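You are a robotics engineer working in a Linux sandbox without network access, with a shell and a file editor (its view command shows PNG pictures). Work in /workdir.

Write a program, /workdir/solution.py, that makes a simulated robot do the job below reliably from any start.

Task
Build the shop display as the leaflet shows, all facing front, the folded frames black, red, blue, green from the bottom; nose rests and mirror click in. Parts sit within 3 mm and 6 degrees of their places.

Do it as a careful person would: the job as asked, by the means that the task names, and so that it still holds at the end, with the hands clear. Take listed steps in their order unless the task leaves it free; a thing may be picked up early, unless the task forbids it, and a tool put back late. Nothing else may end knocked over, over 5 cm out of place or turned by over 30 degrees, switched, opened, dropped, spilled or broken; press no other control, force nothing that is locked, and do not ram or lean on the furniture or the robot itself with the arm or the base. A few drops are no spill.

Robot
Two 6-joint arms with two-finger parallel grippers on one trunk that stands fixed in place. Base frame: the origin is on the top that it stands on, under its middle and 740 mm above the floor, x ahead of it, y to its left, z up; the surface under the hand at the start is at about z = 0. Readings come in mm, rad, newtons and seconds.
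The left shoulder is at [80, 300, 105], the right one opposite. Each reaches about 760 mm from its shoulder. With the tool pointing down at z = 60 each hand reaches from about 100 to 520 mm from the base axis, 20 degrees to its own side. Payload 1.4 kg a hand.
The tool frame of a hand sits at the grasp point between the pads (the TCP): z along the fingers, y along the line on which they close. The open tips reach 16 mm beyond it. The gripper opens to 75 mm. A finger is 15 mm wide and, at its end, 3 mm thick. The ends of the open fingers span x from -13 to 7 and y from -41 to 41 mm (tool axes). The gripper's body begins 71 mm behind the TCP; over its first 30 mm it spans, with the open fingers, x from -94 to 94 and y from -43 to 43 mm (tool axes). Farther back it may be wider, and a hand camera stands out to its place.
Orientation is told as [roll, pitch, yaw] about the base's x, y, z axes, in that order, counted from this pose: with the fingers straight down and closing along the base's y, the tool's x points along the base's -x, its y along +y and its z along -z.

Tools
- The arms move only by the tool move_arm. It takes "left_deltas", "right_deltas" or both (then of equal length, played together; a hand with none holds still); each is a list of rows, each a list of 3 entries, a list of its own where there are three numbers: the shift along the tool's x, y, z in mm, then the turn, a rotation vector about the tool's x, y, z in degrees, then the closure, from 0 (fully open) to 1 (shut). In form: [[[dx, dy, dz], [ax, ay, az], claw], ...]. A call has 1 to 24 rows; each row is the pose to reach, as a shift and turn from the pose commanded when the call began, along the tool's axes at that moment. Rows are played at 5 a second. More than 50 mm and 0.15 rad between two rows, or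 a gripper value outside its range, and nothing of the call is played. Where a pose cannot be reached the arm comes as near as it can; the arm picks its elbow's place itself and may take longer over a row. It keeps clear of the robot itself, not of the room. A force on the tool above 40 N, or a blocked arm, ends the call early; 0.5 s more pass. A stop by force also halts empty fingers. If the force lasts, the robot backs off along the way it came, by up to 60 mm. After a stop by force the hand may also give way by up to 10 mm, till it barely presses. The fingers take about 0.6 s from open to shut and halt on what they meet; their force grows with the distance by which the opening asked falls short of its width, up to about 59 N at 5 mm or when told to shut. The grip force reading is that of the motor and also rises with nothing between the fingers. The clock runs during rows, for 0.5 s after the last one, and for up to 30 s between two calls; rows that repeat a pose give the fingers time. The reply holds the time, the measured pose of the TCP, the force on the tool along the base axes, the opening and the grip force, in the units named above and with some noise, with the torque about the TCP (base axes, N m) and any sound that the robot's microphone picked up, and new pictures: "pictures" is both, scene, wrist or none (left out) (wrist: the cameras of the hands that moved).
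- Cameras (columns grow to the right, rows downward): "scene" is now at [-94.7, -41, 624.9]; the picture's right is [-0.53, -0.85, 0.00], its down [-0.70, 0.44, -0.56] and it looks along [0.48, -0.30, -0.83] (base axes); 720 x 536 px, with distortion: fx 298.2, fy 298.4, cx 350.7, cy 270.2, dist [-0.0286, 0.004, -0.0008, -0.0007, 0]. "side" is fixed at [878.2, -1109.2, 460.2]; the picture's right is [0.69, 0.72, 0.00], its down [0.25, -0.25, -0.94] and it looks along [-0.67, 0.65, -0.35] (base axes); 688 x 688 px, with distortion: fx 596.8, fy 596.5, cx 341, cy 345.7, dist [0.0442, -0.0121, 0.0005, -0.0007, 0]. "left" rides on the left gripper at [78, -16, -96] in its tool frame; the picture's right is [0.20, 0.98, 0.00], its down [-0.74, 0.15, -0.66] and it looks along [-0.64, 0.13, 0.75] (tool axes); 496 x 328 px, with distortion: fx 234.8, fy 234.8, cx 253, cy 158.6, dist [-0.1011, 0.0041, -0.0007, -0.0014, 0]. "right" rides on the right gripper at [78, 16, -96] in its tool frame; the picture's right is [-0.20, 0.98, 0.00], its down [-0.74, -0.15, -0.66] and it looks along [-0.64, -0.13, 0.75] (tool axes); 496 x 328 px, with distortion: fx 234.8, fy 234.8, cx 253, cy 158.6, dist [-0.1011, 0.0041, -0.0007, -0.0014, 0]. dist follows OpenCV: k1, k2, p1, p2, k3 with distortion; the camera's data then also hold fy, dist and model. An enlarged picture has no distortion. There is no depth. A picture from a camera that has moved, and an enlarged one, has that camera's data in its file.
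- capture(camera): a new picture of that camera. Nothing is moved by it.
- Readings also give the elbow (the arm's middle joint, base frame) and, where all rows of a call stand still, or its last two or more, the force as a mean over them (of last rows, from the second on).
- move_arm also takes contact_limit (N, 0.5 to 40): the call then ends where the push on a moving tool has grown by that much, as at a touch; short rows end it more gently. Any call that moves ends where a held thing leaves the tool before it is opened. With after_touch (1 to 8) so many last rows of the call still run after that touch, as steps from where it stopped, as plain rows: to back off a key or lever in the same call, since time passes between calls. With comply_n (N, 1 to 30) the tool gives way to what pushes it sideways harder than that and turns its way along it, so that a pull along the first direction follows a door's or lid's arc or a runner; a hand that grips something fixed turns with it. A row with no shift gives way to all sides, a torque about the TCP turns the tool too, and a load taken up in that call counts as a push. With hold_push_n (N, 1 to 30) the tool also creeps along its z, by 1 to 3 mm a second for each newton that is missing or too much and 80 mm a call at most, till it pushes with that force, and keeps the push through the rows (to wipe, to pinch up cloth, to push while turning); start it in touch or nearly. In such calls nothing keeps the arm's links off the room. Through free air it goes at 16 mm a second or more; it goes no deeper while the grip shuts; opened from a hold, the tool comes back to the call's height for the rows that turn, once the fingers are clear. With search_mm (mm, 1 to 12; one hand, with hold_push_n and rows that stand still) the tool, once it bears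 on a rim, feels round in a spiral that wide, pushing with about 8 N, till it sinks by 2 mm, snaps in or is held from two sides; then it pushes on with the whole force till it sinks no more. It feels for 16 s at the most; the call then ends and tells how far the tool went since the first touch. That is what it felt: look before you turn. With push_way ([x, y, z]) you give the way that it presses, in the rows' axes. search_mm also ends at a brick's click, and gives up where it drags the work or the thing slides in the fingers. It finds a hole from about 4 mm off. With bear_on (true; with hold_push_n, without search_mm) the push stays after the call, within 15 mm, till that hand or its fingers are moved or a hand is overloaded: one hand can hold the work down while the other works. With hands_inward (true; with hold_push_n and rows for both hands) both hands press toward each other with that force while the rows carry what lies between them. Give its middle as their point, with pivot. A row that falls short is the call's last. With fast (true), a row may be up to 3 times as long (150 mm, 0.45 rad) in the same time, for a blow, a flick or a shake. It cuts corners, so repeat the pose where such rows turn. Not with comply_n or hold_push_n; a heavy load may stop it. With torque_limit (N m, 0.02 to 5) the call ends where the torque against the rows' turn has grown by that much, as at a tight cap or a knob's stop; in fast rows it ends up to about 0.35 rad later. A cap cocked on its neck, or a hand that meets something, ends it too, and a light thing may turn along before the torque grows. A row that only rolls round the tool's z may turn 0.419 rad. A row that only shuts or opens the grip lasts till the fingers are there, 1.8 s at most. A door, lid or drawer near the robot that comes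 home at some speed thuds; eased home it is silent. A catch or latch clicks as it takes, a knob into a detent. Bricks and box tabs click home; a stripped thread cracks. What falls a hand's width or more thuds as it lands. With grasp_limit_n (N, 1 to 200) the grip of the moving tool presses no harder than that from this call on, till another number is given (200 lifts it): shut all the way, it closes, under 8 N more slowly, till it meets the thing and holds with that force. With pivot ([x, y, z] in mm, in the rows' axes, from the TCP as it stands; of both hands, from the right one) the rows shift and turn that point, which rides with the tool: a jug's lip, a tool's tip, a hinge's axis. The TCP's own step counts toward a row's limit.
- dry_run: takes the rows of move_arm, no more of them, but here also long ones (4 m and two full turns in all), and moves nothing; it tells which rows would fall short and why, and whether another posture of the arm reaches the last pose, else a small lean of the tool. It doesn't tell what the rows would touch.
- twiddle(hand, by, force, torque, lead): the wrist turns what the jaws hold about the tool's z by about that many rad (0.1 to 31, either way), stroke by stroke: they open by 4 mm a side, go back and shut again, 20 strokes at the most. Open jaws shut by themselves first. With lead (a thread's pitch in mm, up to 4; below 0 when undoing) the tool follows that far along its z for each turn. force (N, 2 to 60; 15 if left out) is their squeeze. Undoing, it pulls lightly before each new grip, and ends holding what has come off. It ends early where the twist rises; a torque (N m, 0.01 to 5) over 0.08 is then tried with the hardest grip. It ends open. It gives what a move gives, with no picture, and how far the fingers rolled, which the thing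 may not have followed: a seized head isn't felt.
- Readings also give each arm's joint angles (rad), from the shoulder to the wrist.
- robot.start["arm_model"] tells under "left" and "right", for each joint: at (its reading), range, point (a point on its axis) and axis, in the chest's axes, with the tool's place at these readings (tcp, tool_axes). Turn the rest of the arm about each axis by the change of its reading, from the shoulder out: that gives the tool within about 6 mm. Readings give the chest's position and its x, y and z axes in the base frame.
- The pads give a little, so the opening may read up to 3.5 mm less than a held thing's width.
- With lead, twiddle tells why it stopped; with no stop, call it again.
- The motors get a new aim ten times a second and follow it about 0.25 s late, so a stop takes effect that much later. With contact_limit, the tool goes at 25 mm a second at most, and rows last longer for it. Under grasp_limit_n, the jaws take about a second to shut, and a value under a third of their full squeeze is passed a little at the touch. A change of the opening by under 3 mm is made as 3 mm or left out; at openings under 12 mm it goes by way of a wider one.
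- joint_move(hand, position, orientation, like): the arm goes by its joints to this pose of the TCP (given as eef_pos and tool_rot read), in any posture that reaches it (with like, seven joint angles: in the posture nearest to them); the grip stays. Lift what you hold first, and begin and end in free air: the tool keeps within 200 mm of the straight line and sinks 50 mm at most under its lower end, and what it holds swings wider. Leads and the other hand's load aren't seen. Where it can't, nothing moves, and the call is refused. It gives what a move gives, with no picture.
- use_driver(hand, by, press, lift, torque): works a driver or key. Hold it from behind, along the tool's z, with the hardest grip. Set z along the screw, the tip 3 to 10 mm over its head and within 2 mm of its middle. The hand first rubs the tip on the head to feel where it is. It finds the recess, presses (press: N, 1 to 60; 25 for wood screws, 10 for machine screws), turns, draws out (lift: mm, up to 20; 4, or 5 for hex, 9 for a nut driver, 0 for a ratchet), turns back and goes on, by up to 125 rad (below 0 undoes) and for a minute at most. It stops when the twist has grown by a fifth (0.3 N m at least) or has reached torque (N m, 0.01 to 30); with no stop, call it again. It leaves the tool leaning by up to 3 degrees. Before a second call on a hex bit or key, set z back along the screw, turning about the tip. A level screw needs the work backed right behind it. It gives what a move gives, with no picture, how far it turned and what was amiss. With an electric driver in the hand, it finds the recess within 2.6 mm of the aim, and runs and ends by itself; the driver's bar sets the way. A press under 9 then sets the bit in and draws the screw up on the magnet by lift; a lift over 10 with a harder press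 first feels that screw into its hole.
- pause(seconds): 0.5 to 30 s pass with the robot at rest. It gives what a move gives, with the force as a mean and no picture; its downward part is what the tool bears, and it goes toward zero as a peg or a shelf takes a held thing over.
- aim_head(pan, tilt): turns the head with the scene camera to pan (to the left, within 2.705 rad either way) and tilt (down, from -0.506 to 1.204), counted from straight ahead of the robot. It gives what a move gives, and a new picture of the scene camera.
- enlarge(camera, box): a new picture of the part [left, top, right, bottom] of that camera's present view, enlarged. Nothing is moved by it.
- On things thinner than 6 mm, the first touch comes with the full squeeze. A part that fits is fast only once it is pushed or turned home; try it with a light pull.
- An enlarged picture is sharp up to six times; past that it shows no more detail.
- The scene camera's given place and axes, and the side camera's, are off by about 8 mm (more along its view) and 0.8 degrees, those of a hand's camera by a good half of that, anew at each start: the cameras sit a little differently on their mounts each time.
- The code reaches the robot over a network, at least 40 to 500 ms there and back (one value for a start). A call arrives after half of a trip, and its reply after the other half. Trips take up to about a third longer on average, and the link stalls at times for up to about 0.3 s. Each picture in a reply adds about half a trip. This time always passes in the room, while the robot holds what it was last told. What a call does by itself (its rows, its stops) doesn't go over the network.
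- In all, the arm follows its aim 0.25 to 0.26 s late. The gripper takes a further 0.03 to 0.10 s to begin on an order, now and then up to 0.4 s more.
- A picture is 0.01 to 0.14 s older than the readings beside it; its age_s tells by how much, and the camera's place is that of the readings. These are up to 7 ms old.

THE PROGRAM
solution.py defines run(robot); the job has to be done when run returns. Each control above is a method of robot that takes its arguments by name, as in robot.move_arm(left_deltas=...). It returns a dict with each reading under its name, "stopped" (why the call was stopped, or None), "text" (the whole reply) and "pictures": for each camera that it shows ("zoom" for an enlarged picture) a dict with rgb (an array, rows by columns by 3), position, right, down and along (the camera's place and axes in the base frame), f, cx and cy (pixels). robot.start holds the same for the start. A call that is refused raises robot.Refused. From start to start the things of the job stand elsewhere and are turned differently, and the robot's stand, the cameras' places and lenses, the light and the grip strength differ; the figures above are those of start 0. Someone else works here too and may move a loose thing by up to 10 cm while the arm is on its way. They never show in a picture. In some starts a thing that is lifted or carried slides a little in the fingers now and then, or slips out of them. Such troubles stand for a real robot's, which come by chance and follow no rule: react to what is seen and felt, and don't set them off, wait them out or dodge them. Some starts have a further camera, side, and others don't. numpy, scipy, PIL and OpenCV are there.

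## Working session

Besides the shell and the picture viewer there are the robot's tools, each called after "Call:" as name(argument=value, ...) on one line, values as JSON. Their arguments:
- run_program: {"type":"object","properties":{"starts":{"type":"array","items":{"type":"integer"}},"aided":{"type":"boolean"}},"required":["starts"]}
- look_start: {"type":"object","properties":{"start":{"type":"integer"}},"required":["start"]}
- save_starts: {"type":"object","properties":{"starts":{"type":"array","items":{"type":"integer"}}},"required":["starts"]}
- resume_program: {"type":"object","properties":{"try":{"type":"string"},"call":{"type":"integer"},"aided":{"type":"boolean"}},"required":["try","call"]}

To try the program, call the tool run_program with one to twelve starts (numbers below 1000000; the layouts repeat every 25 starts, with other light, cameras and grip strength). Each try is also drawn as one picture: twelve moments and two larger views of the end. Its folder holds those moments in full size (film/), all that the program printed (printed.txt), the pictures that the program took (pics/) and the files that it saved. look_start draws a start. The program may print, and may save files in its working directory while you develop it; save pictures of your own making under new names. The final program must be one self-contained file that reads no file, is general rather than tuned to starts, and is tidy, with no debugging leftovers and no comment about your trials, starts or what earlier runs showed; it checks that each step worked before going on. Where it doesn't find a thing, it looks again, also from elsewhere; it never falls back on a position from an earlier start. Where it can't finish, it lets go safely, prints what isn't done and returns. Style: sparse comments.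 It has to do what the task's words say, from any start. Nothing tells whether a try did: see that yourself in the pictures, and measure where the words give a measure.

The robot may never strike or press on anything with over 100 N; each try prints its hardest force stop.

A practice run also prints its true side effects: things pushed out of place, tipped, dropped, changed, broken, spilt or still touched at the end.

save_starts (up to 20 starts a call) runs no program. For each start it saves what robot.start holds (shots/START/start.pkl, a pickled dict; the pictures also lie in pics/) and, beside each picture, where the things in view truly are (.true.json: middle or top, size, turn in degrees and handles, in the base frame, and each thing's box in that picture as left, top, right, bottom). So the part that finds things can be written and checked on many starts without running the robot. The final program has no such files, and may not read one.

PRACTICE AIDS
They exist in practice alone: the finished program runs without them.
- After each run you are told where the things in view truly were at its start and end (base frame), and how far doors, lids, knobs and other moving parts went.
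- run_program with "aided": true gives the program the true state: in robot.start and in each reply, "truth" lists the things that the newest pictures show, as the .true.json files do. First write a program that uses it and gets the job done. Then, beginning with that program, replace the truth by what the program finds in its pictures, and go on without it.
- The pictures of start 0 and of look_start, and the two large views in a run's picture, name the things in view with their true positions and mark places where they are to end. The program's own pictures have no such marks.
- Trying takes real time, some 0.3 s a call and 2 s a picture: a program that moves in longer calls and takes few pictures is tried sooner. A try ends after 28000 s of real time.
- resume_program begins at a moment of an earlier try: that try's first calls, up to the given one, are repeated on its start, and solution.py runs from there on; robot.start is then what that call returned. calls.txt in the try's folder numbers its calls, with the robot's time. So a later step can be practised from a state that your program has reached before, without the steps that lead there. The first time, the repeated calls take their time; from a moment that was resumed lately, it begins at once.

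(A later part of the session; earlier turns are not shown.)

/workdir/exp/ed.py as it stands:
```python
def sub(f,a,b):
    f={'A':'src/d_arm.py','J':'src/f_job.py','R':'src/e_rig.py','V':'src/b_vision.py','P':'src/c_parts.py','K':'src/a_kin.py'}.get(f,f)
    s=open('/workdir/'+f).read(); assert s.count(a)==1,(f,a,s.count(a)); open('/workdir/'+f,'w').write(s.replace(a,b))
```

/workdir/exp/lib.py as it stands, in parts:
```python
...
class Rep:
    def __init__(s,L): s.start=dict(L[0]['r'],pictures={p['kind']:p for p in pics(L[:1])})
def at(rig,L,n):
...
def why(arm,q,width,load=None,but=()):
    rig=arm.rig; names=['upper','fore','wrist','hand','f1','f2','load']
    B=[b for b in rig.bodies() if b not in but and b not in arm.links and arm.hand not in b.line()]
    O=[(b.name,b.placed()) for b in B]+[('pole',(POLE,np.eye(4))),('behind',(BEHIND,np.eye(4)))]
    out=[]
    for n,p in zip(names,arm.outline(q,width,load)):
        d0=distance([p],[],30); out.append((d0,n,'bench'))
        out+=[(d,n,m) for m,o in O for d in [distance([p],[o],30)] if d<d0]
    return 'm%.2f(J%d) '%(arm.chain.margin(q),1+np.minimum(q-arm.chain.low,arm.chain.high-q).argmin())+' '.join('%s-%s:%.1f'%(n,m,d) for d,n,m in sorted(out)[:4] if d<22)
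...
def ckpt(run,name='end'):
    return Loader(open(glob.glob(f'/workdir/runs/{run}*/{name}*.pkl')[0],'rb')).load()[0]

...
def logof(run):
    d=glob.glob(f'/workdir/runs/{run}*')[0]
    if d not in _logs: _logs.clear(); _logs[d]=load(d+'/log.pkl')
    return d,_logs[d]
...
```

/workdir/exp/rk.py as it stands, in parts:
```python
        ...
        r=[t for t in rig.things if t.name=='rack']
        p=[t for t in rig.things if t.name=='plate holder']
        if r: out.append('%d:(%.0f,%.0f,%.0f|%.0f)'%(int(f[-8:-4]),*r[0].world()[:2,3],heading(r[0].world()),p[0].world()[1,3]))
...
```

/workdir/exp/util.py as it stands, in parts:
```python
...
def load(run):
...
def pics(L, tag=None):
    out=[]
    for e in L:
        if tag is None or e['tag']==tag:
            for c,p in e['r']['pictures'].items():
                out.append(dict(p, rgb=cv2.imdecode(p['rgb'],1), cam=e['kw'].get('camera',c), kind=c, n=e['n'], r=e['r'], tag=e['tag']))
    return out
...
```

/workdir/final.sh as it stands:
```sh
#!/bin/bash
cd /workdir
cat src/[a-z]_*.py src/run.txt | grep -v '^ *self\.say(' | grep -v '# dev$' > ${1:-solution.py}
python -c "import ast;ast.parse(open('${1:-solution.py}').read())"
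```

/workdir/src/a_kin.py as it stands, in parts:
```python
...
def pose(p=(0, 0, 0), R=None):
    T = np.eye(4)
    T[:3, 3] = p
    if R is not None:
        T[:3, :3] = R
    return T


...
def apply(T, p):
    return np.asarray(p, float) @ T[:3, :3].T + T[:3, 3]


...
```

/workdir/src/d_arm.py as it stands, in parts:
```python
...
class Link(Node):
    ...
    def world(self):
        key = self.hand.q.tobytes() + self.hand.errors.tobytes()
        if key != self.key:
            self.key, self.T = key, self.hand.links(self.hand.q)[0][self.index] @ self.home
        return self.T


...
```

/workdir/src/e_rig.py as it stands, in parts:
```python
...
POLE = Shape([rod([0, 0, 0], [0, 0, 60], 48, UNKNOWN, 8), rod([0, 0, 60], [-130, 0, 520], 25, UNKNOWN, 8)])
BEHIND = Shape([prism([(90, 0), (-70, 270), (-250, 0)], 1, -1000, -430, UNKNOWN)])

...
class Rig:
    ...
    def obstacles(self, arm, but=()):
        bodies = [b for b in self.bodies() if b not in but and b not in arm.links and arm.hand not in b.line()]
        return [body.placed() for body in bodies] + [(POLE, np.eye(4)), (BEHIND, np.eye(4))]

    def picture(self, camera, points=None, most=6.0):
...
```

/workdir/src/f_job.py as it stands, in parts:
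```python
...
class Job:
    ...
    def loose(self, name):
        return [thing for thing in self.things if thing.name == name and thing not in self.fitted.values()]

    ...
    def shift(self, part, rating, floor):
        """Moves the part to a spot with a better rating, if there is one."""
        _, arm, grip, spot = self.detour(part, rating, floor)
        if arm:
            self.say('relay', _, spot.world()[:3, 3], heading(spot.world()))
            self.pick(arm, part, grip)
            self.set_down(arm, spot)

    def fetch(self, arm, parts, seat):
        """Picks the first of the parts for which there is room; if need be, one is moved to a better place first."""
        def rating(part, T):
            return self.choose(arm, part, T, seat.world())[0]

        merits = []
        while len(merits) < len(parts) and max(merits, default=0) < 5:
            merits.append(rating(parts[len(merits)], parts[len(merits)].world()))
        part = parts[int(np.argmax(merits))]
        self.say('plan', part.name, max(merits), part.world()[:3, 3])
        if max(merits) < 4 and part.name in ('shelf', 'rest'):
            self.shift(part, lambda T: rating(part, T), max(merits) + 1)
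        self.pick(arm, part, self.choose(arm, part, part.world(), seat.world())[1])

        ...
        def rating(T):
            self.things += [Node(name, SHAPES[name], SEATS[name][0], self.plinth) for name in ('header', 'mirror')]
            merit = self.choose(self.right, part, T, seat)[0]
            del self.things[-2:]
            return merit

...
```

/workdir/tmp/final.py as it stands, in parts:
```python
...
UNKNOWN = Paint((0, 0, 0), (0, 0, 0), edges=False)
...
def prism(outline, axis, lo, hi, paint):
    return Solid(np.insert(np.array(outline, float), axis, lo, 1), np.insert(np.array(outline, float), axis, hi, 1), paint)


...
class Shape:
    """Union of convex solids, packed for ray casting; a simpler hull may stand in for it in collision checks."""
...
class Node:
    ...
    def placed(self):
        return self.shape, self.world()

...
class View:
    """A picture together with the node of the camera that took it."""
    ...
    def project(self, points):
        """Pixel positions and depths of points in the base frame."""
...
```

View /workdir/tmp/lf.png

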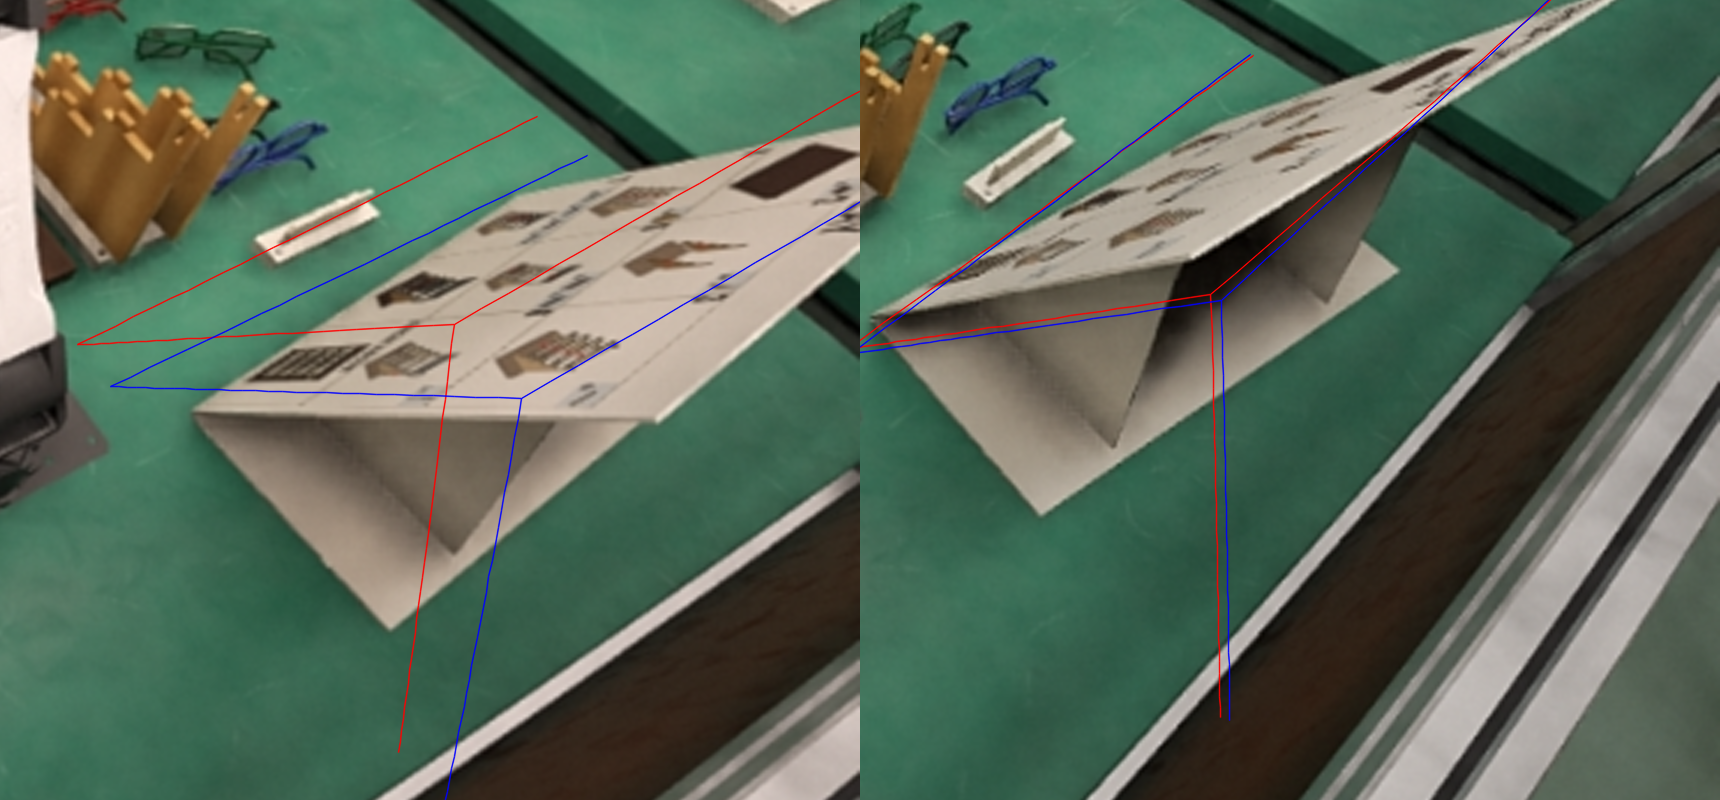

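```bash
cd /workdir/exp && python - <<'EOF'
from ed import sub
sub('R',"""        return [body.placed() for body in bodies] + [(POLE, np.eye(4)), (BEHIND, np.eye(4))]
""","""        rear = min([0] + [thing.world()[0, 3] - 125 for thing in self.things if thing.name == 'plate holder'])
        return [body.placed() for body in bodies] + [(POLE, np.eye(4)), (LEAFLET, pose([rear, 0, 0]))]
""")
sub('R',"BEHIND = Shape([prism([(90, 0), (-70, 270), (-250, 0)], 1, -1000, -430, UNKNOWN)])","LEAFLET = Shape([prism([(90, 0), (-70, 270), (-250, 0)], 1, -1000, -430, UNKNOWN)])  # room left for it, behind the plate's holder")
sub('J',"self.shift(part, lambda T: rating(part, T), max(merits) + 1)","self.shift(part, lambda T: rating(part, T), min(max(merits) + 1, 1.5 * max(merits)))")
EOF
sed -i 's/(BEHIND,np.eye(4))/(LEAFLET,np.eye(4))/' lib.py; grep -n BEHIND ../src/* dev.py
cat > lf.py <<'EOF'
from lib import *
ims=[]
for d in sorted(glob.glob('/workdir/runs/04[12]_start*')):
    run=d.split('/')[-1]
    j=ckpt(run,'ckpt_03'); H=j.loose('plate holder')[0].world()
    p=pickle.load(open('/workdir/shots/%d/start.pkl'%(int(run[9:])%25),'rb'))['pictures']['scene']
    d,L=logof(run)
    p=[p for p in pics(L[:1]) if p['kind']=='scene'][0]
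    v=View(p,j.rig.head); im=v.rgb.copy()
    T=pose([min(0,H[0,3]-125),0,0])
    for a,b in (((90,-430,0),(90,-1000,0)),((90,-430,0),(-70,-430,270)),((-70,-430,270),(-70,-1000,270))):
        uv=v.project(apply(T,np.linspace(a,b,30)))[0]
        cv2.polylines(im,[uv.astype(np.int32)],False,(255,0,0),1,cv2.LINE_AA)
    im=im[160:420,420:720].copy(); cv2.putText(im,'%d %d'%(int(run[9:])%25,H[0,3]),(5,250),0,0.5,(255,255,0)); ims.append(im)
cv2.imwrite('/workdir/tmp/lf.png',np.vstack([np.hstack(ims[i:i+6]) for i in range(0,24,6)])[:,:,::-1])
EOF
python lf.py & (python mock.py 43 44; python mock.py 84 85); wait
```

```text
43 18 ok  268 -327 -0.2 -> 301 -343 1.6 45s stage:relay 7.0 [ 215. -130.    0.] 90.0
84 9 ok  272 -324 0.4 -> 300 -344 1.3 62s shelf2:plan shelf 0.5 [173.4 -35.4   0. ] | shelf2:relay 1.0 [416.5 -57.9   0. ] 6.7 | stage:relay 7.0 [ 245. -130.    0.] 90.0 | stage:relay 7.0 [245. -79.   0.] 90.0
```

View /workdir/tmp/lf.png

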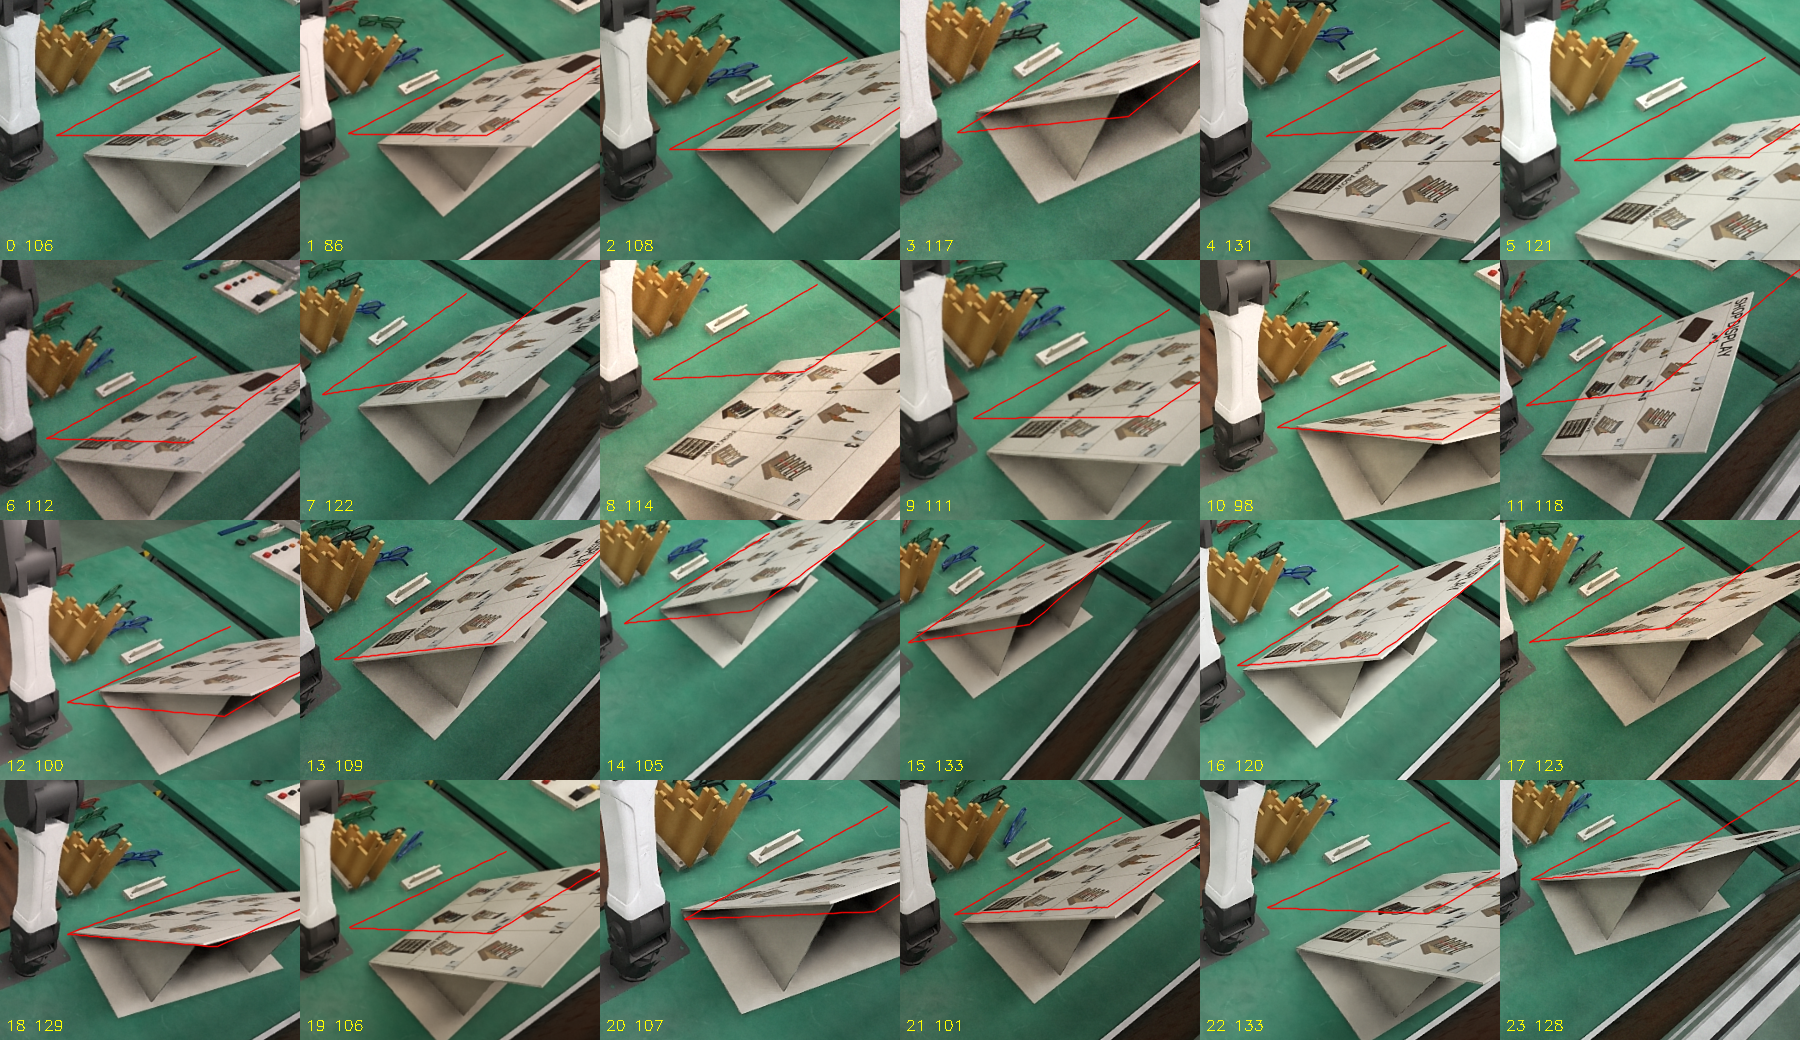

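```bash
cd /workdir/exp && python - <<'EOF'
from ed import sub
sub('R',"thing.world()[0, 3] - 125 for","thing.world()[0, 3] - 105 for")
EOF
python mock.py 43 44; cd /workdir && ./final.sh && cp solution.py old/final_049.py && cp -r src old/src_049 && diff old/final_048.py solution.py; python -c "import solution"; awk 'length>140' solution.py | head
cd exp; export OMP_NUM_THREADS=1 OPENBLAS_NUM_THREADS=1; nohup nice -n 19 python mock.py 100 220 > ../tmp/m2.txt 2>&1 &
```

```text
43 18 ok  268 -327 -0.2 -> 301 -343 1.6 44s stage:relay 7.0 [ 215. -130.    0.] 90.0
878a879
>         self.dice = np.random.default_rng(0)
1133c1134
<         chain, rng = self.arm.chain, np.random.default_rng(0)
---
>         chain, rng = self.arm.chain, self.arm.dice
1189c1190
< BEHIND = Shape([prism([(90, 0), (-70, 270), (-250, 0)], 1, -1000, -430, UNKNOWN)])
---
> LEAFLET = Shape([prism([(90, 0), (-70, 270), (-250, 0)], 1, -1000, -430, UNKNOWN)])  # room left for it, behind the plate's holder
1326c1327,1328
<         return [body.placed() for body in bodies] + [(POLE, np.eye(4)), (BEHIND, np.eye(4))]
---
>         rear = min([0] + [thing.world()[0, 3] - 105 for thing in self.things if thing.name == 'plate holder'])
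>         return [body.placed() for body in bodies] + [(POLE, np.eye(4)), (LEAFLET, pose([rear, 0, 0]))]
1498c1500
< PARKED = {'right': np.array([-1.0, 0, 1.5, 1.4, 1.57, 0]), 'left': np.array([-0.4, 0, 1.5, 1.4, 1.57, 0])}
---
> PARKED = {'right': np.array([-1.25, 0, 1.5, 1.4, 1.57, 0]), 'left': np.array([-0.4, 0, 1.5, 1.4, 1.57, 0])}
1930c1932
<             self.shift(part, lambda T: rating(part, T), max(merits) + 1)
---
>             self.shift(part, lambda T: rating(part, T), min(max(merits) + 1, 1.5 * max(merits)))
```

Call:
run_program(starts=[236,251,218,219,221,222,223,225,227,228,229,230])

```text
start 236: the program ran to its end; ended at 1977 s after 1100 calls; force stops 0; side effects: none; picture: runs/050_start236/film.png
truly, at the start (base frame, mm): display plinth middle [285.0, -345.0, 10.0], turned 89.0 degrees; stepped side panel middle [283.0, -558.0, 91.0], turned 90.0 degrees; stepped side panel middle [283.0, -502.0, 91.0], turned 90.0 degrees; display shelf middle [432.0, -50.0, 6.0], turned 87.0 degrees; new square frame middle [308.0, -711.0, 21.0], turned 93.0 degrees; display shelf middle [340.0, -110.0, 6.0], turned 95.0 degrees; new oval frame middle [416.0, -703.0, 20.0], turned 118.0 degrees; display shelf middle [259.0, -69.0, 6.0], turned 92.0 degrees; new round frame middle [203.0, -668.0, 23.0], turned 83.0 degrees; display shelf middle [195.0, -48.0, 6.0], turned 90.0 degrees; new square frame middle [271.0, -738.0, 21.0], turned 93.0 degrees; header board middle [115.0, -65.0, 38.0], turned 90.0 degrees; name plate middle [115.0, -685.0, 21.0], turned 90.0 degrees; nose rest middle [205.0, 95.0, 20.0], turned 90.0 degrees; nose rest middle [270.0, 95.0, 20.0], turned 90.0 degrees; nose rest middle [335.0, 95.0,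 20.0], turned 90.0 degrees
truly, at the end (base frame, mm): display plinth middle [285.0, -345.0, 10.0], turned 89.0 degrees; stepped side panel middle [274.0, -277.0, 95.0], turned 89.0 degrees; stepped side panel middle [272.0, -443.0, 95.0], turned 89.0 degrees; display shelf middle [262.0, -360.0, 102.0], turned 89.0 degrees; new square frame middle [386.0, -361.0, 63.0], turned 90.0 degrees; display shelf middle [378.0, -361.0, 42.0], turned 89.0 degrees; new oval frame middle [328.0, -362.0, 92.0], turned 91.0 degrees; display shelf middle [320.0, -361.0, 72.0], turned 89.0 degrees; new round frame middle [270.0, -359.0, 125.0], turned 91.0 degrees; display shelf middle [203.0, -360.0, 132.0], turned 89.0 degrees; new square frame middle [211.0, -360.0, 153.0], turned 91.0 degrees; header board middle [157.0, -359.0, 194.0], turned 89.0 degrees; name plate middle [416.0, -362.0, 25.0], turned 89.0 degrees; nose rest middle [332.0, -361.0, 78.0], turned 89.0 degrees; nose rest middle [390.0, -362.0, 48.0], turned 89.0 degrees; nose rest middle [215.0, -360.0, 138.0], turned 89.0 degrees
trouble: the right arm was stopped: stopped in row 9 (right hand): the held thing left the tool; the commanded pose is now the measured one
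trouble: the right arm was stopped: stopped in row 9 (right hand): the held thing left the tool; the commanded pose is now the measured one
the display is built

start 251: the program ran to its end; ended at 2155 s after 1061 calls; force stops 0; side effects: none; picture: runs/050_start251/film.png
truly, at the start (base frame, mm): display plinth middle [313.0, -344.0, 10.0], turned 90.0 degrees; stepped side panel middle [283.0, -558.0, 91.0], turned 90.0 degrees; stepped side panel middle [283.0, -502.0, 91.0], turned 90.0 degrees; display shelf middle [420.0, -84.0, 6.0], turned 81.0 degrees; new square frame middle [236.0, -670.0, 21.0], turned 89.0 degrees; display shelf middle [325.0, -82.0, 6.0], turned 88.0 degrees; new oval frame middle [430.0, -654.0, 20.0], turned 90.0 degrees; display shelf middle [262.0, -60.0, 6.0], turned 90.0 degrees; new round frame middle [193.0, -688.0, 23.0], turned 91.0 degrees; display shelf middle [188.0, -67.0, 6.0], turned 93.0 degrees; new square frame middle [331.0, -733.0, 21.0], turned 59.0 degrees; header board middle [115.0, -65.0, 38.0], turned 90.0 degrees; name plate middle [115.0, -685.0, 21.0], turned 90.0 degrees; nose rest middle [205.0, 95.0, 20.0], turned 90.0 degrees; nose rest middle [270.0, 95.0, 20.0], turned 90.0 degrees; nose rest middle [335.0, 95.0, 20.0], turned 90.0 degrees
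truly, at the end (base frame, mm): display plinth middle [313.0, -344.0, 10.0], turned 90.0 degrees; stepped side panel middle [300.0, -442.0, 95.0], turned 90.0 degrees; stepped side panel middle [301.0, -276.0, 95.0], turned 90.0 degrees; display shelf middle [406.0, -359.0, 42.0], turned 90.0 degrees; new square frame middle [414.0, -360.0, 63.0], turned 91.0 degrees; display shelf middle [348.0, -359.0, 72.0], turned 90.0 degrees; new oval frame middle [356.0, -360.0, 92.0], turned 91.0 degrees; display shelf middle [290.0, -359.0, 102.0], turned 90.0 degrees; new round frame middle [298.0, -359.0, 125.0], turned 91.0 degrees; display shelf middle [232.0, -358.0, 132.0], turned 90.0 degrees; new square frame middle [240.0, -358.0, 153.0], turned 91.0 degrees; header board middle [185.0, -359.0, 194.0], turned 90.0 degrees; name plate middle [445.0, -360.0, 25.0], turned 90.0 degrees; nose rest middle [244.0, -358.0, 138.0], turned 89.0 degrees; nose rest middle [302.0, -359.0, 108.0], turned 89.0 degrees; nose rest middle [360.0, -359.0, 78.0], turned 89.0 degrees
the display is built

start 218: the program ran to its end; ended at 2215 s after 1114 calls; force stops 0; side effects: none; picture: runs/050_start218/film.png
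truly, at the start (base frame, mm): display plinth middle [287.0, -326.0, 10.0], turned 91.0 degrees; stepped side panel middle [283.0, -558.0, 91.0], turned 90.0 degrees; stepped side panel middle [283.0, -502.0, 91.0], turned 90.0 degrees; display shelf middle [431.0, -71.0, 6.0], turned 86.0 degrees; new square frame middle [302.0, -704.0, 21.0], turned 97.0 degrees; display shelf middle [340.0, -46.0, 6.0], turned 96.0 degrees; new oval frame middle [429.0, -716.0, 20.0], turned 92.0 degrees; display shelf middle [251.0, -67.0, 6.0], turned 91.0 degrees; new round frame middle [198.0, -729.0, 23.0], turned 77.0 degrees; display shelf middle [180.0, -78.0, 6.0], turned 95.0 degrees; new square frame middle [377.0, -713.0, 21.0], turned 99.0 degrees; header board middle [115.0, -65.0, 38.0], turned 90.0 degrees; name plate middle [115.0, -685.0, 21.0], turned 90.0 degrees; nose rest middle [205.0, 95.0, 20.0], turned 90.0 degrees; nose rest middle [270.0, 95.0, 20.0], turned 90.0 degrees; nose rest middle [335.0, 95.0, 20.0], turned 90.0 degrees
truly, at the end (base frame, mm): display plinth middle [294.0, -354.0, 10.0], turned 89.0 degrees; stepped side panel middle [283.0, -286.0, 95.0], turned 89.0 degrees; stepped side panel middle [281.0, -452.0, 95.0], turned 89.0 degrees; display shelf middle [388.0, -371.0, 42.0], turned 89.0 degrees; new square frame middle [396.0, -371.0, 63.0], turned 90.0 degrees; display shelf middle [330.0, -370.0, 72.0], turned 89.0 degrees; new oval frame middle [337.0, -370.0, 92.0], turned 90.0 degrees; display shelf middle [272.0, -368.0, 102.0], turned 89.0 degrees; new round frame middle [280.0, -368.0, 125.0], turned 91.0 degrees; display shelf middle [214.0, -368.0, 132.0], turned 89.0 degrees; new square frame middle [221.0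, -368.0, 153.0], turned 91.0 degrees; header board middle [166.0, -367.0, 194.0], turned 89.0 degrees; name plate middle [426.0, -371.0, 25.0], turned 89.0 degrees; nose rest middle [341.0, -370.0, 78.0], turned 89.0 degrees; nose rest middle [400.0, -371.0, 48.0], turned 89.0 degrees; nose rest middle [226.0, -368.0, 138.0], turned 89.0 degrees
trouble: the right arm was stopped: stopped in row 9 (right hand): the held thing left the tool; the commanded pose is now the measured one
trouble: the shelf is not where it should be
the display is built

start 219: the program ran to its end; ended at 1923 s after 974 calls; force stops 0; side effects: none; picture: runs/050_start219/film.png
truly, at the start (base frame, mm): display plinth middle [312.0, -299.0, 10.0], turned 90.0 degrees; stepped side panel middle [283.0, -558.0, 91.0], turned 90.0 degrees; stepped side panel middle [283.0, -502.0, 91.0], turned 90.0 degrees; display shelf middle [413.0, -59.0, 6.0], turned 99.0 degrees; new square frame middle [261.0, -683.0, 21.0], turned 88.0 degrees; display shelf middle [336.0, -60.0, 6.0], turned 90.0 degrees; new oval frame middle [434.0, -716.0, 20.0], turned 81.0 degrees; display shelf middle [253.0, -57.0, 6.0], turned 89.0 degrees; new round frame middle [210.0, -723.0, 23.0], turned 108.0 degrees; display shelf middle [181.0, -61.0, 6.0], turned 89.0 degrees; new square frame middle [365.0, -671.0, 21.0], turned 90.0 degrees; header board middle [115.0, -65.0, 38.0], turned 90.0 degrees; name plate middle [115.0, -685.0, 21.0], turned 90.0 degrees; nose rest middle [205.0, 95.0, 20.0], turned 90.0 degrees; nose rest middle [270.0, 95.0, 20.0], turned 90.0 degrees; nose rest middle [335.0, 95.0, 20.0], turned 90.0 degrees
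truly, at the end (base frame, mm): display plinth middle [312.0, -330.0, 10.0], turned 93.0 degrees; stepped side panel middle [305.0, -429.0, 95.0], turned 93.0 degrees; stepped side panel middle [297.0, -263.0, 95.0], turned 93.0 degrees; display shelf middle [406.0, -341.0, 42.0], turned 93.0 degrees; new square frame middle [414.0, -342.0, 63.0], turned 94.0 degrees; display shelf middle [348.0, -344.0, 72.0], turned 93.0 degrees; new oval frame middle [356.0, -344.0, 92.0], turned 94.0 degrees; display shelf middle [290.0, -347.0, 102.0], turned 93.0 degrees; new round frame middle [298.0, -346.0, 125.0], turned 94.0 degrees; display shelf middle [232.0, -349.0, 132.0], turned 93.0 degrees; new square frame middle [240.0, -350.0, 153.0], turned 94.0 degrees; header board middle [185.0, -351.0, 194.0], turned 93.0 degrees; name plate middle [445.0, -339.0, 25.0], turned 93.0 degrees; nose rest middle [302.0, -346.0, 108.0], turned 92.0 degrees; nose rest middle [360.0, -344.0, 78.0], turned 92.0 degrees; nose rest middle [244.0, -348.0, 138.0], turned 92.0 degrees
the display is built

start 221: the program ran to its end; ended at 2003 s after 1044 calls; force stops 0; side effects: none; picture: runs/050_start221/film.png
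truly, at the start (base frame, mm): display plinth middle [301.0, -319.0, 10.0], turned 92.0 degrees; stepped side panel middle [283.0, -558.0, 91.0], turned 90.0 degrees; stepped side panel middle [283.0, -502.0, 91.0], turned 90.0 degrees; display shelf middle [419.0, -46.0, 6.0], turned 99.0 degrees; new square frame middle [296.0, -709.0, 21.0], turned 92.0 degrees; display shelf middle [334.0, -56.0, 6.0], turned 97.0 degrees; new oval frame middle [434.0, -725.0, 20.0], turned 101.0 degrees; display shelf middle [260.0, -68.0, 6.0], turned 88.0 degrees; new round frame middle [187.0, -699.0, 23.0], turned 117.0 degrees; display shelf middle [194.0, -63.0, 6.0], turned 92.0 degrees; new square frame middle [371.0, -719.0, 21.0], turned 104.0 degrees; header board middle [115.0, -65.0, 38.0], turned 90.0 degrees; name plate middle [115.0, -685.0, 21.0], turned 90.0 degrees; nose rest middle [205.0, 95.0, 20.0], turned 90.0 degrees; nose rest middle [270.0, 95.0, 20.0], turned 90.0 degrees; nose rest middle [335.0, 95.0, 20.0], turned 90.0 degrees
truly, at the end (base frame, mm): display plinth middle [307.0, -334.0, 10.0], turned 93.0 degrees; stepped side panel middle [300.0, -433.0, 95.0], turned 93.0 degrees; stepped side panel middle [292.0, -267.0, 95.0], turned 93.0 degrees; display shelf middle [401.0, -345.0, 42.0], turned 93.0 degrees; new square frame middle [410.0, -345.0, 63.0], turned 94.0 degrees; display shelf middle [343.0, -347.0, 72.0], turned 93.0 degrees; new oval frame middle [352.0, -347.0, 92.0], turned 94.0 degrees; display shelf middle [285.0, -350.0, 102.0], turned 93.0 degrees; new round frame middle [293.0, -350.0, 125.0], turned 95.0 degrees; display shelf middle [227.0, -353.0, 132.0], turned 93.0 degrees; new square frame middle [235.0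, -352.0, 153.0], turned 94.0 degrees; header board middle [180.0, -355.0, 194.0], turned 93.0 degrees; name plate middle [440.0, -343.0, 25.0], turned 93.0 degrees; nose rest middle [355.0, -347.0, 78.0], turned 93.0 degrees; nose rest middle [413.0, -345.0, 48.0], turned 93.0 degrees; nose rest middle [297.0, -349.0, 108.0], turned 93.0 degrees
trouble: the right arm was stopped: stopped in row 5 (right hand): the held thing left the tool; the commanded pose is now the measured one
the display is built

start 222: the program ran to its end; ended at 2221 s after 967 calls; force stops 0; side effects: none; picture: runs/050_start222/film.png
truly, at the start (base frame, mm): display plinth middle [282.0, -318.0, 10.0], turned 96.0 degrees; stepped side panel middle [283.0, -558.0, 91.0], turned 90.0 degrees; stepped side panel middle [283.0, -502.0, 91.0], turned 90.0 degrees; display shelf middle [437.0, -63.0, 6.0], turned 90.0 degrees; new square frame middle [291.0, -684.0, 21.0], turned 97.0 degrees; display shelf middle [332.0, -65.0, 6.0], turned 93.0 degrees; new oval frame middle [412.0, -663.0, 20.0], turned 97.0 degrees; display shelf middle [262.0, -50.0, 6.0], turned 93.0 degrees; new round frame middle [228.0, -685.0, 23.0], turned 99.0 degrees; display shelf middle [182.0, -64.0, 6.0], turned 98.0 degrees; new square frame middle [357.0, -710.0, 21.0], turned 81.0 degrees; header board middle [115.0, -65.0, 38.0], turned 90.0 degrees; name plate middle [115.0, -685.0, 21.0], turned 90.0 degrees; nose rest middle [205.0, 95.0, 20.0], turned 90.0 degrees; nose rest middle [270.0, 95.0, 20.0], turned 90.0 degrees; nose rest middle [335.0, 95.0, 20.0], turned 90.0 degrees
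truly, at the end (base frame, mm): display plinth middle [282.0, -318.0, 10.0], turned 96.0 degrees; stepped side panel middle [264.0, -252.0, 95.0], turned 96.0 degrees; stepped side panel middle [280.0, -417.0, 95.0], turned 96.0 degrees; display shelf middle [261.0, -336.0, 102.0], turned 96.0 degrees; new square frame middle [385.0, -323.0, 63.0], turned 97.0 degrees; display shelf middle [377.0, -324.0, 42.0], turned 96.0 degrees; new oval frame middle [326.0, -330.0, 92.0], turned 98.0 degrees; display shelf middle [203.0, -341.0, 132.0], turned 96.0 degrees; new round frame middle [269.0, -335.0, 125.0], turned 97.0 degrees; display shelf middle [319.0, -330.0, 72.0], turned 96.0 degrees; new square frame middle [212.0, -340.0, 153.0], turned 97.0 degrees; header board middle [156.0, -345.0, 194.0], turned 96.0 degrees; name plate middle [415.0, -321.0, 25.0], turned 96.0 degrees; nose rest middle [331.0, -329.0, 78.0], turned 95.0 degrees; nose rest middle [389.0, -323.0, 48.0], turned 95.0 degrees; nose rest middle [215.0, -340.0, 138.0], turned 96.0 degrees
trouble: the shelf is not where it should be
the display is built

start 223: the program ran to its end; ended at 565 s after 235 calls; force stops 0; side effects: none; picture: runs/050_start223/film.png
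truly, at the start (base frame, mm): display plinth middle [279.0, -327.0, 10.0], turned 84.0 degrees; stepped side panel middle [283.0, -558.0, 91.0], turned 90.0 degrees; stepped side panel middle [283.0, -502.0, 91.0], turned 90.0 degrees; display shelf middle [429.0, -68.0, 6.0], turned 94.0 degrees; new square frame middle [285.0, -731.0, 21.0], turned 72.0 degrees; display shelf middle [330.0, -50.0, 6.0], turned 90.0 degrees; new oval frame middle [432.0, -710.0, 20.0], turned 77.0 degrees; display shelf middle [262.0, -51.0, 6.0], turned 90.0 degrees; new round frame middle [198.0, -676.0, 23.0], turned 99.0 degrees; display shelf middle [201.0, -44.0, 6.0], turned 91.0 degrees; new square frame middle [350.0, -679.0, 21.0], turned 79.0 degrees; header board middle [115.0, -65.0, 38.0], turned 90.0 degrees; name plate middle [115.0, -685.0, 21.0], turned 90.0 degrees; nose rest middle [205.0, 95.0, 20.0], turned 90.0 degrees; nose rest middle [270.0, 95.0, 20.0], turned 90.0 degrees; nose rest middle [335.0, 95.0, 20.0], turned 90.0 degrees
truly, at the end (base frame, mm): display plinth middle [279.0, -327.0, 10.0], turned 84.0 degrees; stepped side panel middle [359.0, -625.0, 15.0], turned -90.0 degrees; stepped side panel middle [283.0, -502.0, 91.0], turned 90.0 degrees; display shelf middle [429.0, -68.0, 6.0], turned 94.0 degrees; new square frame middle [281.0, -769.0, 21.0], turned 66.0 degrees; display shelf middle [330.0, -50.0, 6.0], turned 90.0 degrees; new oval frame middle [432.0, -710.0, 20.0], turned 77.0 degrees; display shelf middle [262.0, -51.0, 6.0], turned 90.0 degrees; new round frame middle [198.0, -676.0, 23.0], turned 99.0 degrees; display shelf middle [201.0, -44.0, 6.0], turned 91.0 degrees; new square frame middle [375.0, -686.0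, 7.0], turned 81.0 degrees; header board middle [115.0, -65.0, 38.0], turned 90.0 degrees; name plate middle [115.0, -685.0, 21.0], turned 90.0 degrees; nose rest middle [205.0, 95.0, 20.0], turned 90.0 degrees; nose rest middle [270.0, 95.0, 20.0], turned 90.0 degrees; nose rest middle [335.0, 95.0, 20.0], turned 90.0 degrees
trouble: the right arm was stopped: stopped in row 5 (right hand): the held thing left the tool; the commanded pose is now the measured one
trouble: could not find: panel
trouble: could not find: panel
not done: panel 1, panel 2, shelf 1, shelf 2, shelf 3, shelf 4, rest 1, rest 2, rest 3, rest 4, plate 1, header 1, mirror 1, frame 1, frame 2, frame 3, frame 4

start 225: the program ran to its end; ended at 1767 s after 929 calls; force stops 0; side effects: none; picture: runs/050_start225/film.png
truly, at the start (base frame, mm): display plinth middle [316.0, -324.0, 10.0], turned 90.0 degrees; stepped side panel middle [283.0, -558.0, 91.0], turned 90.0 degrees; stepped side panel middle [283.0, -502.0, 91.0], turned 90.0 degrees; display shelf middle [400.0, -73.0, 6.0], turned 90.0 degrees; new square frame middle [275.0, -717.0, 21.0], turned 95.0 degrees; display shelf middle [336.0, -60.0, 6.0], turned 90.0 degrees; new oval frame middle [434.0, -629.0, 20.0], turned 92.0 degrees; display shelf middle [274.0, -72.0, 6.0], turned 89.0 degrees; new round frame middle [227.0, -694.0, 23.0], turned 79.0 degrees; display shelf middle [193.0, -58.0, 6.0], turned 88.0 degrees; new square frame middle [362.0, -717.0, 21.0], turned 94.0 degrees; header board middle [115.0, -65.0, 38.0], turned 90.0 degrees; name plate middle [115.0, -685.0, 21.0], turned 90.0 degrees; nose rest middle [205.0, 95.0, 20.0], turned 90.0 degrees; nose rest middle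 [270.0, 95.0, 20.0], turned 90.0 degrees; nose rest middle [335.0, 95.0, 20.0], turned 90.0 degrees
truly, at the end (base frame, mm): display plinth middle [316.0, -324.0, 10.0], turned 90.0 degrees; stepped side panel middle [304.0, -422.0, 95.0], turned 90.0 degrees; stepped side panel middle [305.0, -256.0, 95.0], turned 90.0 degrees; display shelf middle [410.0, -340.0, 42.0], turned 90.0 degrees; new square frame middle [418.0, -341.0, 63.0], turned 91.0 degrees; display shelf middle [352.0, -340.0, 72.0], turned 90.0 degrees; new oval frame middle [360.0, -340.0, 92.0], turned 91.0 degrees; display shelf middle [294.0, -339.0, 102.0], turned 90.0 degrees; new round frame middle [302.0, -340.0, 125.0], turned 91.0 degrees; display shelf middle [235.0, -339.0, 132.0], turned 90.0 degrees; new square frame middle [244.0, -340.0, 153.0], turned 90.0 degrees; header board middle [188.0, -338.0, 194.0], turned 90.0 degrees; name plate middle [449.0, -341.0, 25.0], turned 90.0 degrees; nose rest middle [364.0, -340.0, 78.0], turned 90.0 degrees; nose rest middle [422.0, -340.0, 48.0], turned 90.0 degrees; nose rest middle [306.0, -339.0, 108.0], turned 90.0 degrees
the display is built

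start 227: the program ran to its end; ended at 1959 s after 1017 calls; force stops 0; side effects: none; picture: runs/050_start227/film.png
truly, at the start (base frame, mm): display plinth middle [272.0, -322.0, 10.0], turned 86.0 degrees; stepped side panel middle [283.0, -558.0, 91.0], turned 90.0 degrees; stepped side panel middle [283.0, -502.0, 91.0], turned 90.0 degrees; display shelf middle [415.0, -53.0, 6.0], turned 81.0 degrees; new square frame middle [235.0, -694.0, 21.0], turned 94.0 degrees; display shelf middle [328.0, -81.0, 6.0], turned 88.0 degrees; new oval frame middle [386.0, -671.0, 20.0], turned 80.0 degrees; display shelf middle [257.0, -40.0, 6.0], turned 89.0 degrees; new round frame middle [165.0, -667.0, 23.0], turned 80.0 degrees; display shelf middle [186.0, -80.0, 6.0], turned 92.0 degrees; new square frame middle [309.0, -719.0, 21.0], turned 101.0 degrees; header board middle [115.0, -65.0, 38.0], turned 90.0 degrees; name plate middle [115.0, -685.0, 21.0], turned 90.0 degrees; nose rest middle [205.0, 95.0, 20.0], turned 90.0 degrees; nose rest middle [270.0, 95.0, 20.0], turned 90.0 degrees; nose rest middle [335.0, 95.0, 20.0], turned 90.0 degrees
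truly, at the end (base frame, mm): display plinth middle [296.0, -340.0, 10.0], turned 91.0 degrees; stepped side panel middle [286.0, -438.0, 95.0], turned 91.0 degrees; stepped side panel middle [282.0, -272.0, 95.0], turned 91.0 degrees; display shelf middle [389.0, -353.0, 42.0], turned 91.0 degrees; new square frame middle [398.0, -353.0, 63.0], turned 93.0 degrees; display shelf middle [331.0, -354.0, 72.0], turned 91.0 degrees; new oval frame middle [340.0, -354.0, 92.0], turned 93.0 degrees; display shelf middle [273.0, -355.0, 102.0], turned 91.0 degrees; new round frame middle [280.0, -355.0, 125.0], turned 93.0 degrees; display shelf middle [215.0, -356.0, 132.0], turned 91.0 degrees; new square frame middle [223.0, -356.0, 153.0], turned 93.0 degrees; header board middle [168.0, -357.0, 194.0], turned 91.0 degrees; name plate middle [428.0, -352.0, 25.0], turned 91.0 degrees; nose rest middle [343.0, -354.0, 78.0], turned 91.0 degrees; nose rest middle [401.0, -352.0, 48.0], turned 91.0 degrees; nose rest middle [227.0, -356.0, 138.0], turned 91.0 degrees
trouble: the right arm was stopped: stopped in row 8 (right hand): the held thing left the tool; the commanded pose is now the measured one
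the display is built

start 228: the program ran to its end; ended at 1737 s after 895 calls; force stops 0; side effects: none; picture: runs/050_start228/film.png
truly, at the start (base frame, mm): display plinth middle [308.0, -345.0, 10.0], turned 87.0 degrees; stepped side panel middle [283.0, -558.0, 91.0], turned 90.0 degrees; stepped side panel middle [283.0, -502.0, 91.0], turned 90.0 degrees; display shelf middle [413.0, -79.0, 6.0], turned 92.0 degrees; new square frame middle [183.0, -691.0, 21.0], turned 75.0 degrees; display shelf middle [328.0, -63.0, 6.0], turned 91.0 degrees; new oval frame middle [421.0, -715.0, 20.0], turned 113.0 degrees; display shelf middle [255.0, -45.0, 6.0], turned 94.0 degrees; new round frame middle [237.0, -717.0, 23.0], turned 91.0 degrees; display shelf middle [171.0, -66.0, 6.0], turned 87.0 degrees; new square frame middle [330.0, -725.0, 21.0], turned 106.0 degrees; header board middle [115.0, -65.0, 38.0], turned 90.0 degrees; name plate middle [115.0, -685.0, 21.0], turned 90.0 degrees; nose rest middle [205.0, 95.0, 20.0], turned 90.0 degrees; nose rest middle [270.0, 95.0, 20.0], turned 90.0 degrees; nose rest middle [335.0, 95.0, 20.0], turned 90.0 degrees
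truly, at the end (base frame, mm): display plinth middle [308.0, -345.0, 10.0], turned 87.0 degrees; stepped side panel middle [291.0, -442.0, 95.0], turned 87.0 degrees; stepped side panel middle [300.0, -276.0, 95.0], turned 87.0 degrees; display shelf middle [400.0, -366.0, 42.0], turned 87.0 degrees; new square frame middle [409.0, -367.0, 63.0], turned 88.0 degrees; display shelf middle [343.0, -362.0, 72.0], turned 87.0 degrees; new oval frame middle [351.0, -362.0, 92.0], turned 88.0 degrees; display shelf middle [227.0, -355.0, 132.0], turned 87.0 degrees; new round frame middle [293.0, -359.0, 125.0], turned 89.0 degrees; display shelf middle [285.0, -358.0, 102.0], turned 87.0 degrees; new square frame middle [235.0, -357.0, 153.0], turned 88.0 degrees; header board middle [180.0, -352.0, 194.0], turned 87.0 degrees; name plate middle [439.0, -368.0, 25.0], turned 87.0 degrees; nose rest middle [355.0, -362.0, 78.0], turned 86.0 degrees; nose rest middle [412.0, -366.0, 48.0], turned 86.0 degrees; nose rest middle [239.0, -356.0, 138.0], turned 86.0 degrees
the display is built

start 229: the program ran to its end; ended at 1854 s after 956 calls; force stops 0; side effects: none; picture: runs/050_start229/film.png
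truly, at the start (base frame, mm): display plinth middle [302.0, -313.0, 10.0], turned 87.0 degrees; stepped side panel middle [283.0, -558.0, 91.0], turned 90.0 degrees; stepped side panel middle [283.0, -502.0, 91.0], turned 90.0 degrees; display shelf middle [438.0, -61.0, 6.0], turned 92.0 degrees; new square frame middle [289.0, -734.0, 21.0], turned 72.0 degrees; display shelf middle [371.0, -51.0, 6.0], turned 87.0 degrees; new oval frame middle [425.0, -647.0, 20.0], turned 82.0 degrees; display shelf middle [277.0, -45.0, 6.0], turned 90.0 degrees; new round frame middle [200.0, -668.0, 23.0], turned 67.0 degrees; display shelf middle [211.0, -73.0, 6.0], turned 93.0 degrees; new square frame middle [363.0, -723.0, 21.0], turned 73.0 degrees; header board middle [115.0, -65.0, 38.0], turned 90.0 degrees; name plate middle [115.0, -685.0, 21.0], turned 90.0 degrees; nose rest middle [205.0, 95.0, 20.0], turned 90.0 degrees; nose rest middle [270.0, 95.0, 20.0], turned 90.0 degrees; nose rest middle [335.0, 95.0, 20.0], turned 90.0 degrees
truly, at the end (base frame, mm): display plinth middle [301.0, -341.0, 10.0], turned 91.0 degrees; stepped side panel middle [288.0, -273.0, 95.0], turned 91.0 degrees; stepped side panel middle [292.0, -439.0, 95.0], turned 91.0 degrees; display shelf middle [395.0, -355.0, 42.0], turned 91.0 degrees; new square frame middle [403.0, -355.0, 63.0], turned 92.0 degrees; display shelf middle [337.0, -356.0, 72.0], turned 91.0 degrees; new oval frame middle [346.0, -356.0, 92.0], turned 92.0 degrees; display shelf middle [279.0, -356.0, 102.0], turned 91.0 degrees; new round frame middle [287.0, -356.0, 125.0], turned 92.0 degrees; display shelf middle [221.0, -357.0, 132.0], turned 91.0 degrees; new square frame middle [229.0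, -358.0, 153.0], turned 92.0 degrees; header board middle [174.0, -359.0, 194.0], turned 91.0 degrees; name plate middle [433.0, -354.0, 25.0], turned 91.0 degrees; nose rest middle [349.0, -355.0, 78.0], turned 91.0 degrees; nose rest middle [407.0, -354.0, 48.0], turned 91.0 degrees; nose rest middle [291.0, -356.0, 108.0], turned 91.0 degrees
the display is built

start 230: the program ran to its end; ended at 1849 s after 1044 calls; force stops 0; side effects: none; picture: runs/050_start230/film.png
truly, at the start (base frame, mm): display plinth middle [294.0, -319.0, 10.0], turned 85.0 degrees; stepped side panel middle [283.0, -558.0, 91.0], turned 90.0 degrees; stepped side panel middle [283.0, -502.0, 91.0], turned 90.0 degrees; display shelf middle [432.0, -68.0, 6.0], turned 89.0 degrees; new square frame middle [273.0, -665.0, 21.0], turned 87.0 degrees; display shelf middle [357.0, -72.0, 6.0], turned 86.0 degrees; new oval frame middle [424.0, -660.0, 20.0], turned 89.0 degrees; display shelf middle [270.0, -70.0, 6.0], turned 97.0 degrees; new round frame middle [205.0, -673.0, 23.0], turned 74.0 degrees; display shelf middle [187.0, -74.0, 6.0], turned 95.0 degrees; new square frame middle [377.0, -720.0, 21.0], turned 98.0 degrees; header board middle [115.0, -65.0, 38.0], turned 90.0 degrees; name plate middle [115.0, -685.0, 21.0], turned 90.0 degrees; nose rest middle [205.0, 95.0, 20.0], turned 90.0 degrees; nose rest middle [270.0, 95.0, 20.0], turned 90.0 degrees; nose rest middle [335.0, 95.0, 20.0], turned 90.0 degrees
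truly, at the end (base frame, mm): display plinth middle [294.0, -343.0, 10.0], turned 92.0 degrees; stepped side panel middle [285.0, -441.0, 95.0], turned 92.0 degrees; stepped side panel middle [280.0, -275.0, 95.0], turned 92.0 degrees; display shelf middle [388.0, -355.0, 42.0], turned 92.0 degrees; new square frame middle [396.0, -355.0, 63.0], turned 93.0 degrees; display shelf middle [330.0, -357.0, 72.0], turned 92.0 degrees; new oval frame middle [338.0, -356.0, 92.0], turned 93.0 degrees; display shelf middle [272.0, -359.0, 102.0], turned 92.0 degrees; new round frame middle [280.0, -359.0, 125.0], turned 94.0 degrees; display shelf middle [214.0, -360.0, 132.0], turned 92.0 degrees; new square frame middle [223.0, -360.0, 153.0], turned 93.0 degrees; header board middle [167.0, -361.0, 194.0], turned 92.0 degrees; name plate middle [426.0, -353.0, 25.0], turned 92.0 degrees; nose rest middle [342.0, -356.0, 78.0], turned 92.0 degrees; nose rest middle [400.0, -355.0, 48.0], turned 91.0 degrees; nose rest middle [226.0, -360.0, 138.0], turned 91.0 degrees
trouble: the shelf is not where it should be
the display is built
```

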